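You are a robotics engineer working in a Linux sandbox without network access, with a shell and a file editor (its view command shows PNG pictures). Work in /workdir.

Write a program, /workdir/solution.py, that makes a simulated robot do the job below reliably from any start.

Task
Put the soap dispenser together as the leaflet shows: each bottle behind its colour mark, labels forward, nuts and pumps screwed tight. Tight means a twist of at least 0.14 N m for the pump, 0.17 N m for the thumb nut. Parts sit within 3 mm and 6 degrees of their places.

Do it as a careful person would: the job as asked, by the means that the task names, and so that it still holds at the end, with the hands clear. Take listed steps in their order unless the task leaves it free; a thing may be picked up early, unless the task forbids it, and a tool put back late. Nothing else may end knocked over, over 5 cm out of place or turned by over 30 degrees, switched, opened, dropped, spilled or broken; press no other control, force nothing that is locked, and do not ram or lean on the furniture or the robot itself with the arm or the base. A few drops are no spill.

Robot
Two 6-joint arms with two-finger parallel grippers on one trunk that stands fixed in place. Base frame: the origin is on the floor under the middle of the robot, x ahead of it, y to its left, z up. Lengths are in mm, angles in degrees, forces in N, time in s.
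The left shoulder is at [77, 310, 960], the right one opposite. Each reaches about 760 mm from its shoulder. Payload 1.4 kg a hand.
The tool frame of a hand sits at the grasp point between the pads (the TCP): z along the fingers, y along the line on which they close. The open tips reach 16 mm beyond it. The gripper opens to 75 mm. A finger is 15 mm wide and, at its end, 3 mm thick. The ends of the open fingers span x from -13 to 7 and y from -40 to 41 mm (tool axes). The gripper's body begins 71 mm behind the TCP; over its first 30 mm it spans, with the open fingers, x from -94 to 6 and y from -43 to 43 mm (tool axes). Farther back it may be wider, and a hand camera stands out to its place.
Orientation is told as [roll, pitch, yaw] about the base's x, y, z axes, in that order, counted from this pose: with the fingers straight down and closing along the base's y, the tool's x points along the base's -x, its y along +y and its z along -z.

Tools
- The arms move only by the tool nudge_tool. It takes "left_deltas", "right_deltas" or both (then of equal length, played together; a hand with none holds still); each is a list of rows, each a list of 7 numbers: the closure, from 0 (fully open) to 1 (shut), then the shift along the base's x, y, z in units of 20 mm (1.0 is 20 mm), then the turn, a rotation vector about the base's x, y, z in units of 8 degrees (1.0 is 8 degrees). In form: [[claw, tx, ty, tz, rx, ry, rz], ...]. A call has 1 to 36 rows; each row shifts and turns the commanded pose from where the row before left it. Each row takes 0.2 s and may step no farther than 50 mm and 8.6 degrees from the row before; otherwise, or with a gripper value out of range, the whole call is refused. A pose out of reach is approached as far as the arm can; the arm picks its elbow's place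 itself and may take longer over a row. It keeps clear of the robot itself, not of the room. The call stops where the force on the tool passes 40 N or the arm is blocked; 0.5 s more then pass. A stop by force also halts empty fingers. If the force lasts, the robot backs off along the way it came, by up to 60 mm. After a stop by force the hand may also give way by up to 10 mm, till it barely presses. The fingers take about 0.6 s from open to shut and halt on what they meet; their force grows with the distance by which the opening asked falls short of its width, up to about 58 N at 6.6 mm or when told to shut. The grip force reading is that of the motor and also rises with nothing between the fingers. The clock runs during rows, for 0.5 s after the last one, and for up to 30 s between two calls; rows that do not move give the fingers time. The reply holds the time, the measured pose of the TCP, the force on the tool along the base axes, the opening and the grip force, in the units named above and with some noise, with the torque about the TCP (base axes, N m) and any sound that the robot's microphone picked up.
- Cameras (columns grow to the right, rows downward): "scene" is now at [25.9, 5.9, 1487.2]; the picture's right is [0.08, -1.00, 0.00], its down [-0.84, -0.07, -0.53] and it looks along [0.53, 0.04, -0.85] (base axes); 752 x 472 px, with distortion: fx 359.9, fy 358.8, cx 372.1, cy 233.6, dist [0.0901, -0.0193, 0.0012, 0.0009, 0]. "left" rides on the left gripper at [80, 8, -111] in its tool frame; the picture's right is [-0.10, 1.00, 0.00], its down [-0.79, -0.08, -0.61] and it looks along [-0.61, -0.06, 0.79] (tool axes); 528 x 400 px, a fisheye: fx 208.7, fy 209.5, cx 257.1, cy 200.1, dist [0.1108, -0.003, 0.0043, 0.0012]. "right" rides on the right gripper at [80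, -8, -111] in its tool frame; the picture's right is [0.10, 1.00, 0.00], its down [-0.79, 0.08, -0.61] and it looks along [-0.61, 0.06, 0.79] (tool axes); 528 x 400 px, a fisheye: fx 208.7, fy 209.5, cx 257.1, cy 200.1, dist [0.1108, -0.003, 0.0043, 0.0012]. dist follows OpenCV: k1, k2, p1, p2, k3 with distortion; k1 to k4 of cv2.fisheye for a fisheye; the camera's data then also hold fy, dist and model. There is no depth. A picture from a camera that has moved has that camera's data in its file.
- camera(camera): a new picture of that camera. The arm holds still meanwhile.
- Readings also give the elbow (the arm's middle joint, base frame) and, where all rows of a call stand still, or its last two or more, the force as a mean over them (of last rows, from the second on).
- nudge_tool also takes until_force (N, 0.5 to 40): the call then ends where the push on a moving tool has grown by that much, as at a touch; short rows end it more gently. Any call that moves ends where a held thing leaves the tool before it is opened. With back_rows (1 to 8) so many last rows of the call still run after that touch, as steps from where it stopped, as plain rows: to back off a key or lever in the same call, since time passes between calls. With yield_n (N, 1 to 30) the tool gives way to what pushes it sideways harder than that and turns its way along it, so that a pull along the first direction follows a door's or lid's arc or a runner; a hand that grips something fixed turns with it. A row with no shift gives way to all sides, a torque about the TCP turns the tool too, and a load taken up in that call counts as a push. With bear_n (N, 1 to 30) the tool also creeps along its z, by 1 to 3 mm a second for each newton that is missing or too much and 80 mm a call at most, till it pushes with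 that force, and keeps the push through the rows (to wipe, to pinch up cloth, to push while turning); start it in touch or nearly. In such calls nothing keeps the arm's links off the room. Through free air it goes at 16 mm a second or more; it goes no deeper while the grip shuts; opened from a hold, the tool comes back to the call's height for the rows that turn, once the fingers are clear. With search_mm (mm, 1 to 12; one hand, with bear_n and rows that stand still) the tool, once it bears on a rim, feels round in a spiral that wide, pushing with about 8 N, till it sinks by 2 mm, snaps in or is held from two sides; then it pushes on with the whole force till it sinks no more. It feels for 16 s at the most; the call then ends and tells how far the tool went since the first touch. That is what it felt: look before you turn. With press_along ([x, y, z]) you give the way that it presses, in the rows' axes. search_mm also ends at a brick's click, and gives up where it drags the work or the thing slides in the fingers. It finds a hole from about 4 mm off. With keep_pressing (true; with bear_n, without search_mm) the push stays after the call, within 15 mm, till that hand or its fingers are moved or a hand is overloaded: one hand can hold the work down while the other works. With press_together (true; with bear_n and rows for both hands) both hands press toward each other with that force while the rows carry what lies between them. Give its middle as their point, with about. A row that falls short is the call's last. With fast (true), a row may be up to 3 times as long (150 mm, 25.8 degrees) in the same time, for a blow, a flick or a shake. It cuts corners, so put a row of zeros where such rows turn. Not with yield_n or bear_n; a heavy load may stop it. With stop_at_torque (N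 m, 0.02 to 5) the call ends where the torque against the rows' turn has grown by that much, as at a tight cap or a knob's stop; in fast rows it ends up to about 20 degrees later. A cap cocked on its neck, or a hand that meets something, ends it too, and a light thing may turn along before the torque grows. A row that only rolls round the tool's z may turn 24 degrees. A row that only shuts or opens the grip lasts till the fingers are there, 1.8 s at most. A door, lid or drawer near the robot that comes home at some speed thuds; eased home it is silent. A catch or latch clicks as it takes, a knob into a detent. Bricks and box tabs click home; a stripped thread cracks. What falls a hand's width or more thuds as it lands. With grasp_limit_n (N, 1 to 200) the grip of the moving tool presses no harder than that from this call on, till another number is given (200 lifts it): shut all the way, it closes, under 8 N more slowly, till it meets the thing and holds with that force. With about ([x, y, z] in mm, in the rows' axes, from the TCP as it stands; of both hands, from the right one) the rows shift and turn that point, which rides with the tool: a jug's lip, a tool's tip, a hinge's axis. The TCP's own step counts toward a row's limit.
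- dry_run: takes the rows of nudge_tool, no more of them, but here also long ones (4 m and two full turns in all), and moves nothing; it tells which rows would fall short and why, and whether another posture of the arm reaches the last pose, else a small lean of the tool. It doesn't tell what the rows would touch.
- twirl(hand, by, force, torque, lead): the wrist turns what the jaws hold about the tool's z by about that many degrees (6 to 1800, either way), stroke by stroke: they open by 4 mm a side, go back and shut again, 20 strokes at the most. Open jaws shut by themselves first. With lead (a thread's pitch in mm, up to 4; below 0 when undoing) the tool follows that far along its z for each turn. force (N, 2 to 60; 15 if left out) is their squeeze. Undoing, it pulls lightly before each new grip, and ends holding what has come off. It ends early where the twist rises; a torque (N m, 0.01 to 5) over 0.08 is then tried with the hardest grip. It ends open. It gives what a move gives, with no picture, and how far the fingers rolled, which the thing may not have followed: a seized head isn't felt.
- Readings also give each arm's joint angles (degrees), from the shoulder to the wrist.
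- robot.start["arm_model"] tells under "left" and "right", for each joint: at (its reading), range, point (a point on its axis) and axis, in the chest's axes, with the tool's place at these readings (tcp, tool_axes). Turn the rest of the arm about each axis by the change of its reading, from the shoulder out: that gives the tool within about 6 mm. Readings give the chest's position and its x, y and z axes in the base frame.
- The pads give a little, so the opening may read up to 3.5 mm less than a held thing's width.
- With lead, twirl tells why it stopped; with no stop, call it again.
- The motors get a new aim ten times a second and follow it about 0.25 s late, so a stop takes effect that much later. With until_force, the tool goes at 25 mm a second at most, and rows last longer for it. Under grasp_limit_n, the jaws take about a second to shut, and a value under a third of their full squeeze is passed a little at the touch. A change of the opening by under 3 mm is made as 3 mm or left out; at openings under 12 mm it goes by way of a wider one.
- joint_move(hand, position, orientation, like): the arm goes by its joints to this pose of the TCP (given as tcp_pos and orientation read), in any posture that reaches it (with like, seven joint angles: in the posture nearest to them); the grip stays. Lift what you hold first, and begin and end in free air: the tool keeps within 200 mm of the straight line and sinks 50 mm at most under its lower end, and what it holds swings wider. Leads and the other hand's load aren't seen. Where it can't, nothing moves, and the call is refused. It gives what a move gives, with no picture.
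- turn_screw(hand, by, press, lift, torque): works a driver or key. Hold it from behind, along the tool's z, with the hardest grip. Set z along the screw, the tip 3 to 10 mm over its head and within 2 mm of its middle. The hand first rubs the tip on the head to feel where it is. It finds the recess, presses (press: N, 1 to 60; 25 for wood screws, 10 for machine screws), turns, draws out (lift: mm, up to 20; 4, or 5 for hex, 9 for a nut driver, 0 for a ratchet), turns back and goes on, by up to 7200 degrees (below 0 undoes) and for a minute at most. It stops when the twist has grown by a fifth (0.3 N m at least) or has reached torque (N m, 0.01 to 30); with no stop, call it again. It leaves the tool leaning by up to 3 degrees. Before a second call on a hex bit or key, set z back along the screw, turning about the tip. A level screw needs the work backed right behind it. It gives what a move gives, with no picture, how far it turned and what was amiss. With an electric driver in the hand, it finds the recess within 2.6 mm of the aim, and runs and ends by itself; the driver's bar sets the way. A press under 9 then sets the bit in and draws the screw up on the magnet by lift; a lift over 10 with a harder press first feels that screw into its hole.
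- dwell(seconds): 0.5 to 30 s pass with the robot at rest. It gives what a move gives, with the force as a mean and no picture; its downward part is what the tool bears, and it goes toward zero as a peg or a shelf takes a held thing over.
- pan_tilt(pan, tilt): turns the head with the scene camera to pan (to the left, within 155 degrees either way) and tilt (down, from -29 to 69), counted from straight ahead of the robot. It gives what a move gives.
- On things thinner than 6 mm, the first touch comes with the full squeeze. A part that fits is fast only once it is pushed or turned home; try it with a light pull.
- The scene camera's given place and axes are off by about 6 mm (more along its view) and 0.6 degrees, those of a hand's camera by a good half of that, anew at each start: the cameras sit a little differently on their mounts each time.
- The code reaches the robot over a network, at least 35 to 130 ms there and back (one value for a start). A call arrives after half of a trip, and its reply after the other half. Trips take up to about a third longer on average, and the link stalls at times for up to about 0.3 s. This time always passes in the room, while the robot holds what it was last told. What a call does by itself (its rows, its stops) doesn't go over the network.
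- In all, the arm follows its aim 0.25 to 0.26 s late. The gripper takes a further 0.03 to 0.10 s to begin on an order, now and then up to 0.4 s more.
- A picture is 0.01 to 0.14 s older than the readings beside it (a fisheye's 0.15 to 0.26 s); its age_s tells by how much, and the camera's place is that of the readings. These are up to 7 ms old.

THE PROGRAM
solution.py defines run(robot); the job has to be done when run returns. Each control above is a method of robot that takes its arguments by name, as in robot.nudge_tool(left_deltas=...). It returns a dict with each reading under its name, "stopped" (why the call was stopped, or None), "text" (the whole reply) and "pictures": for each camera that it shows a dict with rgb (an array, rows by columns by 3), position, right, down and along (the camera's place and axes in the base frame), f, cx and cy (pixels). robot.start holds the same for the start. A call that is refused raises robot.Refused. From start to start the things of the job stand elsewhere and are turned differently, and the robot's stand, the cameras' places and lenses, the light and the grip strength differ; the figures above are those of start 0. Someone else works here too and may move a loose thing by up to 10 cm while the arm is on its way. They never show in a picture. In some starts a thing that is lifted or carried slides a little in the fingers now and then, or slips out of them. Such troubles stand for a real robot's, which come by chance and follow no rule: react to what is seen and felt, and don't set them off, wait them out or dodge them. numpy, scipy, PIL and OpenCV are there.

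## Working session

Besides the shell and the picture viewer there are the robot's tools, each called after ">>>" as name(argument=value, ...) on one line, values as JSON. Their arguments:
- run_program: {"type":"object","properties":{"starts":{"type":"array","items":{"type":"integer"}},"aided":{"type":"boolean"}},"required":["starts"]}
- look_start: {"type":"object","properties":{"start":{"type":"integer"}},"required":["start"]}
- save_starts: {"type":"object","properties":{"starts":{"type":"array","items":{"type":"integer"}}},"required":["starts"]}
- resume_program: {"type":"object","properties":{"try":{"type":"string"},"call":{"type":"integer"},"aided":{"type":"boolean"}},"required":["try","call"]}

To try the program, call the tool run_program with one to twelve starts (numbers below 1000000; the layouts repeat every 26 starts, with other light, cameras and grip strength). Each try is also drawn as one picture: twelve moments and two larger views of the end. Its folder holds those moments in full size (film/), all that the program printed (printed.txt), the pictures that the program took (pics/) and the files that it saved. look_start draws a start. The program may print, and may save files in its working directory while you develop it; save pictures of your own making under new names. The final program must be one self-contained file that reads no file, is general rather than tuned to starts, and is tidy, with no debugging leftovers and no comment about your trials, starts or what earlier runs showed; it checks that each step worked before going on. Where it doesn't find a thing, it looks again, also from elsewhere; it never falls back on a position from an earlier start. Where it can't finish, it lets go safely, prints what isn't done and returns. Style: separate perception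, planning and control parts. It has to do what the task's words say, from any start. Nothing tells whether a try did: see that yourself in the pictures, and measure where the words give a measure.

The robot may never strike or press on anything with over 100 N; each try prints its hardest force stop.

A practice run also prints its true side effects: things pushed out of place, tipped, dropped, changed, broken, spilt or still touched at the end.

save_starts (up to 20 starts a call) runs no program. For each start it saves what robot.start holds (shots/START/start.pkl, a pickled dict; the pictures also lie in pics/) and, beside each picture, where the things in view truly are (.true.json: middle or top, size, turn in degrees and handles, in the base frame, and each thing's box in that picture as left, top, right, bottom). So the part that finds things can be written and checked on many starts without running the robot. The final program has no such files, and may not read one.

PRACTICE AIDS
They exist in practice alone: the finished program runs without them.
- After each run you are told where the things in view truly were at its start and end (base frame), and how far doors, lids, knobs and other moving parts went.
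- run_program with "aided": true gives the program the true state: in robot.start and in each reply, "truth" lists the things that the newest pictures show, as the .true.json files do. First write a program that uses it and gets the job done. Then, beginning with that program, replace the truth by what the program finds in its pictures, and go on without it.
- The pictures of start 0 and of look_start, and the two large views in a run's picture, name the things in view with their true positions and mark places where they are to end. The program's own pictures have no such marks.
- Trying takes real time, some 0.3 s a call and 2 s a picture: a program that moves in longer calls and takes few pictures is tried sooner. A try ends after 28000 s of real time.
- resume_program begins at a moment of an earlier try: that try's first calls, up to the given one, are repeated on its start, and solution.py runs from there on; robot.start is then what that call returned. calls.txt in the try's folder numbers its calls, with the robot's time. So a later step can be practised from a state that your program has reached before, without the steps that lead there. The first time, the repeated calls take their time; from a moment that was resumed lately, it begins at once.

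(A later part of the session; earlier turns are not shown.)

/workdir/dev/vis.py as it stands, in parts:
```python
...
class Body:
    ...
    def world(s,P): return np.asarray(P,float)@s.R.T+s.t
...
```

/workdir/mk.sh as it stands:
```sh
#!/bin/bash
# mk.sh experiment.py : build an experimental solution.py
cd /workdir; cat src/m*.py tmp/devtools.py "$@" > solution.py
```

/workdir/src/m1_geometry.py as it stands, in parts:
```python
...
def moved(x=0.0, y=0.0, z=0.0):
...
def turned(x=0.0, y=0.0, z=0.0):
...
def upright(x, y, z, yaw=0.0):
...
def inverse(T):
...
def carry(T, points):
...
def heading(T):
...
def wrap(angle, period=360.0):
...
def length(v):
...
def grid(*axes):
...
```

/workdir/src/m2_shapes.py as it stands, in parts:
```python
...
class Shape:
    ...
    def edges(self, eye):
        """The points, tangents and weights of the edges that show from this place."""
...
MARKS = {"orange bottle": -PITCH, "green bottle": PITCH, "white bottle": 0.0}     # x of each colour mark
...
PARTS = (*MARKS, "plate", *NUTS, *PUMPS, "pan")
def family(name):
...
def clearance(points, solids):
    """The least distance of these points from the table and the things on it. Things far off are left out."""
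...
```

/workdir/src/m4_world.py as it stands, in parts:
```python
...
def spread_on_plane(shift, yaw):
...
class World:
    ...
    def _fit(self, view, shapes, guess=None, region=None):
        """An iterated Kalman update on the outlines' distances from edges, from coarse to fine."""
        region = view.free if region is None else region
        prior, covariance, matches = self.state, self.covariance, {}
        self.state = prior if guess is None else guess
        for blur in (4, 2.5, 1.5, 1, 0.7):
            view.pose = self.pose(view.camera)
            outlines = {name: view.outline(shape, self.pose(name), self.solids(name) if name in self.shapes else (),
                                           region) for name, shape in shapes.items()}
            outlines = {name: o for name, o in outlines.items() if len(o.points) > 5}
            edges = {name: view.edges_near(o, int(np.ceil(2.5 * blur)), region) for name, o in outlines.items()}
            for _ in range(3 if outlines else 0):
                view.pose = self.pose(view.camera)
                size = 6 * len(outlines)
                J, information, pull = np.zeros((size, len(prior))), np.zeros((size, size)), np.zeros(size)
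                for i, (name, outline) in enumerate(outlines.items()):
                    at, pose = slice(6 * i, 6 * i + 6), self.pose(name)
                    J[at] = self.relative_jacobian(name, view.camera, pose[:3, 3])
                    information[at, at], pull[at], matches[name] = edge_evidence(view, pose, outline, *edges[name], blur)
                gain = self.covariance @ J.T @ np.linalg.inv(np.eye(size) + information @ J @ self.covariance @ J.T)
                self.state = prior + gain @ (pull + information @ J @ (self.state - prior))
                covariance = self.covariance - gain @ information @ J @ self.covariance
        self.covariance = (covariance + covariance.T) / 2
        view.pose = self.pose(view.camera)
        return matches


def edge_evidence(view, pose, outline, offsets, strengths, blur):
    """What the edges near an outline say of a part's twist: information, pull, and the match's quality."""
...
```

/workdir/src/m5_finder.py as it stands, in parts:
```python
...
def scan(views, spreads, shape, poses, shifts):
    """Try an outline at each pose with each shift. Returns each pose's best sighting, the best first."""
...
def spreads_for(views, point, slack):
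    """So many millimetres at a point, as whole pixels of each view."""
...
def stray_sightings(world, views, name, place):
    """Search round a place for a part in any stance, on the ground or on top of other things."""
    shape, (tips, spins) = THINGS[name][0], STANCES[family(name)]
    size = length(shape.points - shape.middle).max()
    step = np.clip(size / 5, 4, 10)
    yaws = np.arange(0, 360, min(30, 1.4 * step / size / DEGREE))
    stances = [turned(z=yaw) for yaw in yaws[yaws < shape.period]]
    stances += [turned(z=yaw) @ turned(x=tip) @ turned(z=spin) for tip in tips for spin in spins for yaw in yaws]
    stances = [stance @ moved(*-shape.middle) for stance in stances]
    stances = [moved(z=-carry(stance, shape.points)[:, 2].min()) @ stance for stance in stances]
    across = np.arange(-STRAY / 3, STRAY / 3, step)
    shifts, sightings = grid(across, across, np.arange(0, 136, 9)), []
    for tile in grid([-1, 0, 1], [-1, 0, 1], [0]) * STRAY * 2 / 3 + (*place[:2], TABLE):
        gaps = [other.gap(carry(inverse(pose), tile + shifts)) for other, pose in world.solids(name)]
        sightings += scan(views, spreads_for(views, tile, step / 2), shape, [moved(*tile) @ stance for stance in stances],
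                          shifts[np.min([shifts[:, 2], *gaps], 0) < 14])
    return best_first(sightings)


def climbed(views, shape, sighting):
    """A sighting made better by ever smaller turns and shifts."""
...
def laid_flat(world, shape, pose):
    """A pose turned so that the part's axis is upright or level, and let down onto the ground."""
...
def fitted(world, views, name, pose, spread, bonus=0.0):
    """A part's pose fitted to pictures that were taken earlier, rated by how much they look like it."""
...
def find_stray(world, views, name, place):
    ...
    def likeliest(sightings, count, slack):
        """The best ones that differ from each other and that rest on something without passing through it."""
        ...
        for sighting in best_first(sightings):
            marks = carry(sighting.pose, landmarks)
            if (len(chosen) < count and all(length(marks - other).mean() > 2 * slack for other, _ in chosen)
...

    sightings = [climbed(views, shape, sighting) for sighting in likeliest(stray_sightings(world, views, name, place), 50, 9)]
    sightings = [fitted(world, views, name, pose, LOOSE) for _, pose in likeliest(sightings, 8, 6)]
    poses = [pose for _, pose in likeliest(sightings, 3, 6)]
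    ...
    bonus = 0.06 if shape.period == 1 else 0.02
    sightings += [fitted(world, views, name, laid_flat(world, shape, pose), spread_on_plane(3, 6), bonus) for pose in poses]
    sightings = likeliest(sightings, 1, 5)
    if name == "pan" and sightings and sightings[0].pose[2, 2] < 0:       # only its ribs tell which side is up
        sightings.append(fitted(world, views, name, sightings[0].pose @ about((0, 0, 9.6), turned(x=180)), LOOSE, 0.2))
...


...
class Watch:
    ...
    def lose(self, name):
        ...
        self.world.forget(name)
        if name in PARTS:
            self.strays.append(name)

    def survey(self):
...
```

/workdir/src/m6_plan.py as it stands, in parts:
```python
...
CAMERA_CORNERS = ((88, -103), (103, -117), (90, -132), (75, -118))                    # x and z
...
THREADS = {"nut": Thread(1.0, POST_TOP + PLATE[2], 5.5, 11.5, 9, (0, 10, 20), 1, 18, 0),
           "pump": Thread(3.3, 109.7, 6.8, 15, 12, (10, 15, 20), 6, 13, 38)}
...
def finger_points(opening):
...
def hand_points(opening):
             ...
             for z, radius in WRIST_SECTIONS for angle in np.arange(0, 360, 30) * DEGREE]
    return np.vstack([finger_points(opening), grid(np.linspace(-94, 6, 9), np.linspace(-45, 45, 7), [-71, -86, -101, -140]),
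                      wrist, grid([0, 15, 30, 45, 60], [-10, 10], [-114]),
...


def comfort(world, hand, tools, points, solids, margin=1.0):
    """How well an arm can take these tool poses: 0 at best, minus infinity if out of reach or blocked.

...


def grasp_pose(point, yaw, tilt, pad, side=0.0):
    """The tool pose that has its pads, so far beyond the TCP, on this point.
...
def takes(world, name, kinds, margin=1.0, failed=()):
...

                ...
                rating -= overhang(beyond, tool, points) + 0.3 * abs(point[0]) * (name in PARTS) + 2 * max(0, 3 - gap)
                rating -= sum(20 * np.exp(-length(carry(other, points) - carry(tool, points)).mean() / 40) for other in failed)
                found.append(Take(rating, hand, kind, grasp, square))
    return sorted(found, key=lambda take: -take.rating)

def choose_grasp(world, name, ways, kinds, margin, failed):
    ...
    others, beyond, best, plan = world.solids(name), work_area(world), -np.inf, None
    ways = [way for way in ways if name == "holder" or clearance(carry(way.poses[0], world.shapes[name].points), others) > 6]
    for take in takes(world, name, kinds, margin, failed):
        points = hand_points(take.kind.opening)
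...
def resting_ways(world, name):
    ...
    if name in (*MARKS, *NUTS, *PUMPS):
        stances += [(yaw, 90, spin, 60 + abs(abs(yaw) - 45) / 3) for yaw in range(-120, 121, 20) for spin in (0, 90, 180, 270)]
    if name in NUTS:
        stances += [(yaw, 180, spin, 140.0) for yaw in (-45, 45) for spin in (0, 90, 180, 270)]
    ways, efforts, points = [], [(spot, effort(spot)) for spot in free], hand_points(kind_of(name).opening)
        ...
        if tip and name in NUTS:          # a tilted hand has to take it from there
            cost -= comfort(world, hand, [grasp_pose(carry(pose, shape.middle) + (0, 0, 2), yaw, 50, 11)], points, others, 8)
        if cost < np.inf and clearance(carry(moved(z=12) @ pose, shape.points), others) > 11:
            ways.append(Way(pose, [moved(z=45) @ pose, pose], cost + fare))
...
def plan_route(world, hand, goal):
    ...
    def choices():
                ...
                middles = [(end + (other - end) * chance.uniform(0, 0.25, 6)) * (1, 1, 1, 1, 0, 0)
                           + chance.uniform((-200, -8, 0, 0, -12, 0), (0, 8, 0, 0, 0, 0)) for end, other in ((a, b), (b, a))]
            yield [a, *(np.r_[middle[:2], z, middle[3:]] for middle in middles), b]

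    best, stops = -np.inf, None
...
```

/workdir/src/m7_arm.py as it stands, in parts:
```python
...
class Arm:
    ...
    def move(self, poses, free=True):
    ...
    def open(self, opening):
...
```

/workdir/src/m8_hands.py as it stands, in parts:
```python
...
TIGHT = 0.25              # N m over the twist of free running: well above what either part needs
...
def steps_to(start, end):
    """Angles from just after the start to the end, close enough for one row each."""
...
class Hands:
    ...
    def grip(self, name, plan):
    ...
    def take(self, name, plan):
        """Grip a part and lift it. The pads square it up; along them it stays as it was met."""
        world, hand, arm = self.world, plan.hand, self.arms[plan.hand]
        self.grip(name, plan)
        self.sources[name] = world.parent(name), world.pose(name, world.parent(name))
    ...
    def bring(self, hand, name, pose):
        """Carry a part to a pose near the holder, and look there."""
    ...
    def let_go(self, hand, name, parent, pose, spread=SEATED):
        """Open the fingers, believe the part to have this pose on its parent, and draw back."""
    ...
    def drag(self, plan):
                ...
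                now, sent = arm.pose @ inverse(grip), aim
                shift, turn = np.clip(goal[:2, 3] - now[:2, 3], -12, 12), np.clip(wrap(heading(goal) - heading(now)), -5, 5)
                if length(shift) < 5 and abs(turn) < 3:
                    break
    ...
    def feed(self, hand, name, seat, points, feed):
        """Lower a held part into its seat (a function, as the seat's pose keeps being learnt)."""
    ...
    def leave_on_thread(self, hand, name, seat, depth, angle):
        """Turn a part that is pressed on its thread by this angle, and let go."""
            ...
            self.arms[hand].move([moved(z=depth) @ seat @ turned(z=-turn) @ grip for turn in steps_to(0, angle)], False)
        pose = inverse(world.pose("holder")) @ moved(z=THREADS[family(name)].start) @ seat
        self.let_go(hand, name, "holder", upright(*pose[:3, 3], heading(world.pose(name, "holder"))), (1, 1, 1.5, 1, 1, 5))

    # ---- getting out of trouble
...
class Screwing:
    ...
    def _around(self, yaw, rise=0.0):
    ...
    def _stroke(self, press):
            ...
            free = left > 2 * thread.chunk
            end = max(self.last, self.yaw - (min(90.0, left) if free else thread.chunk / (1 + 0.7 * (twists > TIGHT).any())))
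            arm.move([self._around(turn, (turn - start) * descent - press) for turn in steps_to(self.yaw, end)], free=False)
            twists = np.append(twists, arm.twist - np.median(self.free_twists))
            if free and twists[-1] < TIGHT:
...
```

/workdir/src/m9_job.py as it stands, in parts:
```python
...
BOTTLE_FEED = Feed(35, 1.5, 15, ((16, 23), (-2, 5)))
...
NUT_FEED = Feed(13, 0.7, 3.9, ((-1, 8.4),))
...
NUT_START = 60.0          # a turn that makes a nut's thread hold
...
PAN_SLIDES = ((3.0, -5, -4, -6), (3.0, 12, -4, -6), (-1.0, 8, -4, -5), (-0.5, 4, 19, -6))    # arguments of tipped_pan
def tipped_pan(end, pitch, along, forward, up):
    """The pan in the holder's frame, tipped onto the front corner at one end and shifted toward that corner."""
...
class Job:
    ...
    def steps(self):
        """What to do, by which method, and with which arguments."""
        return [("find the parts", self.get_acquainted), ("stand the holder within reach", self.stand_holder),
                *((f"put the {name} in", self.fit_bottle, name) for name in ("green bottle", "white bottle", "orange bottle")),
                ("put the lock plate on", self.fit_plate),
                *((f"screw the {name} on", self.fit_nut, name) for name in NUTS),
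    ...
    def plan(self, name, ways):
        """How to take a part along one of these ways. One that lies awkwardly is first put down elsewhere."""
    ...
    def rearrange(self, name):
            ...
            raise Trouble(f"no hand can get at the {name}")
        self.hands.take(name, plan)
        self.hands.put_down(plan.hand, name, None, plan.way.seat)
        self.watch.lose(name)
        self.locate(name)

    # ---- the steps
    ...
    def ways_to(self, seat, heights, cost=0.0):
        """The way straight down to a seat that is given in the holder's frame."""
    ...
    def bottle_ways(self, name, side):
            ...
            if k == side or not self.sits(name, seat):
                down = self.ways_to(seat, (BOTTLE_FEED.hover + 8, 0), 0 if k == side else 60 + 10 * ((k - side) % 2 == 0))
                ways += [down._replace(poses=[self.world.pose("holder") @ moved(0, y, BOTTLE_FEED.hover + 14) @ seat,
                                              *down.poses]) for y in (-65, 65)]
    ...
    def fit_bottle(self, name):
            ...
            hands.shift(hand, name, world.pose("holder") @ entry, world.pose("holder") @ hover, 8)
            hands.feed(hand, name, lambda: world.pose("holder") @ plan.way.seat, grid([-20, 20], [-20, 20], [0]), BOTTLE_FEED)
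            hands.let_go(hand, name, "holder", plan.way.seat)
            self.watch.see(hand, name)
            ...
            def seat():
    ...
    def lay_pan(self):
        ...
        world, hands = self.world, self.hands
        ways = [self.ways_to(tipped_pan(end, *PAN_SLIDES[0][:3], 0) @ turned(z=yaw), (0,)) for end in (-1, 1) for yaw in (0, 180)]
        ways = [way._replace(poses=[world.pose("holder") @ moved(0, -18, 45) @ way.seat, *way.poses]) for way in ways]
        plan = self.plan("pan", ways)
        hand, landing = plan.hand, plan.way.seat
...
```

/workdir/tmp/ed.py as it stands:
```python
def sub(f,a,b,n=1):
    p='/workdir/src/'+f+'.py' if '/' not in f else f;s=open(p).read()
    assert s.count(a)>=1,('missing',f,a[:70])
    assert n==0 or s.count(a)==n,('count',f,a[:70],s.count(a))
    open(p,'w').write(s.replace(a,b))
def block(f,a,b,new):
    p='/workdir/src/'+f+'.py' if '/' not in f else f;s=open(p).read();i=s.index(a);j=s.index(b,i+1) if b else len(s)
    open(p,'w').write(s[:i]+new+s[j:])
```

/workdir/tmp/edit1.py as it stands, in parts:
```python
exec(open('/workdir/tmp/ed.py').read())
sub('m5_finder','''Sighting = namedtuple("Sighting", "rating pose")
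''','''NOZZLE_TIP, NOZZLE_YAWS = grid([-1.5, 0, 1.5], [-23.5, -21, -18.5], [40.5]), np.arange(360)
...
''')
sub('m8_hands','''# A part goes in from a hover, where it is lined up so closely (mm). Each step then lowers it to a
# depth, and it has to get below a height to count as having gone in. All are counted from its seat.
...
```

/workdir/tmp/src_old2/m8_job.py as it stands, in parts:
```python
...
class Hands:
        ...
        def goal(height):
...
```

```bash
cd /workdir && python3 - <<'E'
exec(open('/workdir/tmp/ed.py').read())
sub('m4_world','''                    information[at, at], pull[at], matches[name] = edge_evidence(view, pose, outline, *edges[name], blur)
''','''                    evidence = edge_evidence(view, pose, outline, *edges[name], blur)
                    information[at, at], pull[at], matches[name] = evidence
''')
sub('m5_finder','''        sightings += scan(views, spreads_for(views, tile, step / 2), shape, [moved(*tile) @ stance for stance in stances],
                          shifts[np.min([shifts[:, 2], *gaps], 0) < 14])
''','''        poses, resting = [moved(*tile) @ stance for stance in stances], np.min([shifts[:, 2], *gaps], 0) < 14
        sightings += scan(views, spreads_for(views, tile, step / 2), shape, poses, shifts[resting])
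''')
sub('m5_finder','''    sightings = [climbed(views, shape, sighting) for sighting in likeliest(stray_sightings(world, views, name, place), 50, 9)]
''','''    sightings = stray_sightings(world, views, name, place)
    sightings = [climbed(views, shape, sighting) for sighting in likeliest(sightings, 50, 9)]
''')
sub('m5_finder','''    sightings += [fitted(world, views, name, laid_flat(world, shape, pose), spread_on_plane(3, 6), bonus) for pose in poses]
''','''    sightings += [fitted(world, views, name, laid_flat(world, shape, pose), spread_on_plane(3, 6), bonus)
                  for pose in poses]
''')
block('m6_plan','''    return np.vstack([finger_points(opening), grid(np.linspace(-94, 6, 9)''','''def comfort(''','''    body = grid(np.linspace(-94, 6, 9), np.linspace(-45, 45, 7), [-71, -86, -101, -140])
    rod = grid([0, 15, 30, 45, 60], [-10, 10], [-114])
    camera = [(x, y, z) for x, z in CAMERA_CORNERS for y in (-20, 0, 20)]
    return np.vstack([finger_points(opening), body, wrist, rod, camera])


''')
sub('m6_plan','''                rating -= sum(20 * np.exp(-length(carry(other, points) - carry(tool, points)).mean() / 40) for other in failed)
''','''                for other in failed:
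                    rating -= 20 * np.exp(-length(carry(other, points) - carry(tool, points)).mean() / 40)
''')
sub('m6_plan','''    ways = [way for way in ways if name == "holder" or clearance(carry(way.poses[0], world.shapes[name].points), others) > 6]
''','''    if name in PARTS:
        ways = [way for way in ways if clearance(carry(way.poses[0], world.shapes[name].points), others) > 6]
''')
sub('m6_plan','''        stances += [(yaw, 90, spin, 60 + abs(abs(yaw) - 45) / 3) for yaw in range(-120, 121, 20) for spin in (0, 90, 180, 270)]
''','''        stances += [(yaw, 90, spin, 60 + abs(abs(yaw) - 45) / 3)
                    for yaw in range(-120, 121, 20) for spin in (0, 90, 180, 270)]
''')
sub('m6_plan','''            cost -= comfort(world, hand, [grasp_pose(carry(pose, shape.middle) + (0, 0, 2), yaw, 50, 11)], points, others, 8)
''','''            tool = grasp_pose(carry(pose, shape.middle) + (0, 0, 2), yaw, 50, 11)
            cost -= comfort(world, hand, [tool], points, others, 8)
''')
sub('m6_plan','''                           + chance.uniform((-200, -8, 0, 0, -12, 0), (0, 8, 0, 0, 0, 0)) for end, other in ((a, b), (b, a))]
''','''                           + chance.uniform((-200, -8, 0, 0, -12, 0), (0, 8, 0, 0, 0, 0))
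                           for end, other in ((a, b), (b, a))]
''')
sub('m8_hands','''                shift, turn = np.clip(goal[:2, 3] - now[:2, 3], -12, 12), np.clip(wrap(heading(goal) - heading(now)), -5, 5)
''','''                shift = np.clip(goal[:2, 3] - now[:2, 3], -12, 12)
                turn = np.clip(wrap(heading(goal) - heading(now)), -5, 5)
''')
sub('m8_hands','''        pose = inverse(world.pose("holder")) @ moved(z=THREADS[family(name)].start) @ seat
        self.let_go(hand, name, "holder", upright(*pose[:3, 3], heading(world.pose(name, "holder"))), (1, 1, 1.5, 1, 1, 5))
''','''        point = carry(inverse(world.pose("holder")), seat[:3, 3] + (0, 0, THREADS[family(name)].start))
        self.let_go(hand, name, "holder", upright(*point, heading(world.pose(name, "holder"))), (1, 1, 1.5, 1, 1, 5))
''')
sub('m8_hands','''            end = max(self.last, self.yaw - (min(90.0, left) if free else thread.chunk / (1 + 0.7 * (twists > TIGHT).any())))
            arm.move([self._around(turn, (turn - start) * descent - press) for turn in steps_to(self.yaw, end)], free=False)
''','''            chunk = min(90.0, left) if free else thread.chunk / (1 + 0.7 * (twists > TIGHT).any())
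            end = max(self.last, self.yaw - chunk)
            arm.move([self._around(yaw, (yaw - start) * descent - press) for yaw in steps_to(self.yaw, end)], free=False)
'''.replace('''for yaw in steps_to(self.yaw, end)], free=False)''','''for yaw in steps_to(self.yaw, end)],
                     free=False)'''))
sub('m8_hands','''        world, hand, arm = self.world, plan.hand, self.arms[plan.hand]
        self.grip(name, plan)''','''        world, hand = self.world, plan.hand
        self.grip(name, plan)''')
sub('m9_job','''                *((f"put the {name} in", self.fit_bottle, name) for name in ("green bottle", "white bottle", "orange bottle")),
''','''                *((f"put the {name} in", self.fit_bottle, name) for name in sorted(MARKS, key=MARKS.get, reverse=True)),
''')
sub('m9_job','''                down = self.ways_to(seat, (BOTTLE_FEED.hover + 8, 0), 0 if k == side else 60 + 10 * ((k - side) % 2 == 0))
''','''                cost = 0 if k == side else 60 + 10 * ((k - side) % 2 == 0)
                down = self.ways_to(seat, (BOTTLE_FEED.hover + 8, 0), cost)
''')
sub('m9_job','''            hands.feed(hand, name, lambda: world.pose("holder") @ plan.way.seat, grid([-20, 20], [-20, 20], [0]), BOTTLE_FEED)
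''','''            foot = grid([-20, 20], [-20, 20], [0])
            hands.feed(hand, name, lambda: world.pose("holder") @ plan.way.seat, foot, BOTTLE_FEED)
''')
sub('m9_job','''            hands.take(name, plan)
            hands.bring(plan.hand, name, moved(z=30) @ world.pose("holder") @ plan.way.seat)
            hands.feed(plan.hand, name, lambda: world.pose("holder") @ plan.way.seat, np.zeros((1, 3)), NUT_FEED)
            hands.leave_on_thread(plan.hand, name, world.pose("holder") @ plan.way.seat, NUT_FEED.steps[-1][0], NUT_START)
''','''
            def stud():
                return world.pose("holder") @ plan.way.seat

            hands.take(name, plan)
            hands.bring(plan.hand, name, moved(z=30) @ stud())
            hands.feed(plan.hand, name, stud, np.zeros((1, 3)), NUT_FEED)
            hands.leave_on_thread(plan.hand, name, stud(), NUT_FEED.steps[-1][0], NUT_START)
''')
sub('m9_job','''        ways = [self.ways_to(tipped_pan(end, *PAN_SLIDES[0][:3], 0) @ turned(z=yaw), (0,)) for end in (-1, 1) for yaw in (0, 180)]
''','''        ways = [self.ways_to(tipped_pan(end, *PAN_SLIDES[0][:3], 0) @ turned(z=yaw), (0,))
                for end in (-1, 1) for yaw in (0, 180)]
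''')
E
awk 'length>120{print FILENAME":"FNR": "length": "$0}' src/m*.py; python3 tmp/unused.py; grep -n "find(world" src/*.py; OMP_NUM_THREADS=1 python3 tmp/fake.py 111 125 | cut -c1-400
```

```text
undefined set()
src/m5_finder.py:94:def find(world, view, name, refuted):
src/m5_finder.py:361:        if not find(world, view, name, self.refuted[name]):
The dispenser is put together.
111 sim 1761 pics 165 cpu 16 room 2.5 hoho:l0>0[0,0|19,25] grbo:l0>0[0,0|20,25] whbo:l0>0[0,0|20,25] orbo:l0>0[0,0|20,25] plpl:l0>0[0,0|25,19] finu:l20>20[-3,0|25,25] (l0 240) senu:r0>0[0,0|25,22] (l0 240) fipu:l40>40[-6,0|14,22] (l10 230) sepu:r20>20[-4,0|13,16] (l10 175) thpu:r15>15[-4,-1|13,13] (l10 230) papa:l0>16[-14,-12|25,5]
The dispenser is put together.
125 sim 1771 pics 158 cpu 18 room 2.1 hoho:l0>0[0,0|19,25] grbo:l0>0[0,0|20,25] whbo:l0>0[0,0|20,23] orbo:l0>0[0,0|20,23] plpl:l5>5[0,0|20,19] finu:l20>20[-3,0|16,25] (l0 245) senu:r30>30[-4,0|16,25] (l10 230) fipu:r25>25[-5,0|13,25] (l10 230) sepu:r30>30[-5,0|13,15] (l10 230) thpu:r25>25[-5,-2|13,12] (l10 230) papa:l16>16[-25,-12|12,5]
```

```bash
cd /workdir && ./mk.sh && python3 -c "import ast;ast.parse(open('solution.py').read())" && grep -c "" solution.py
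```

```text
2857
```

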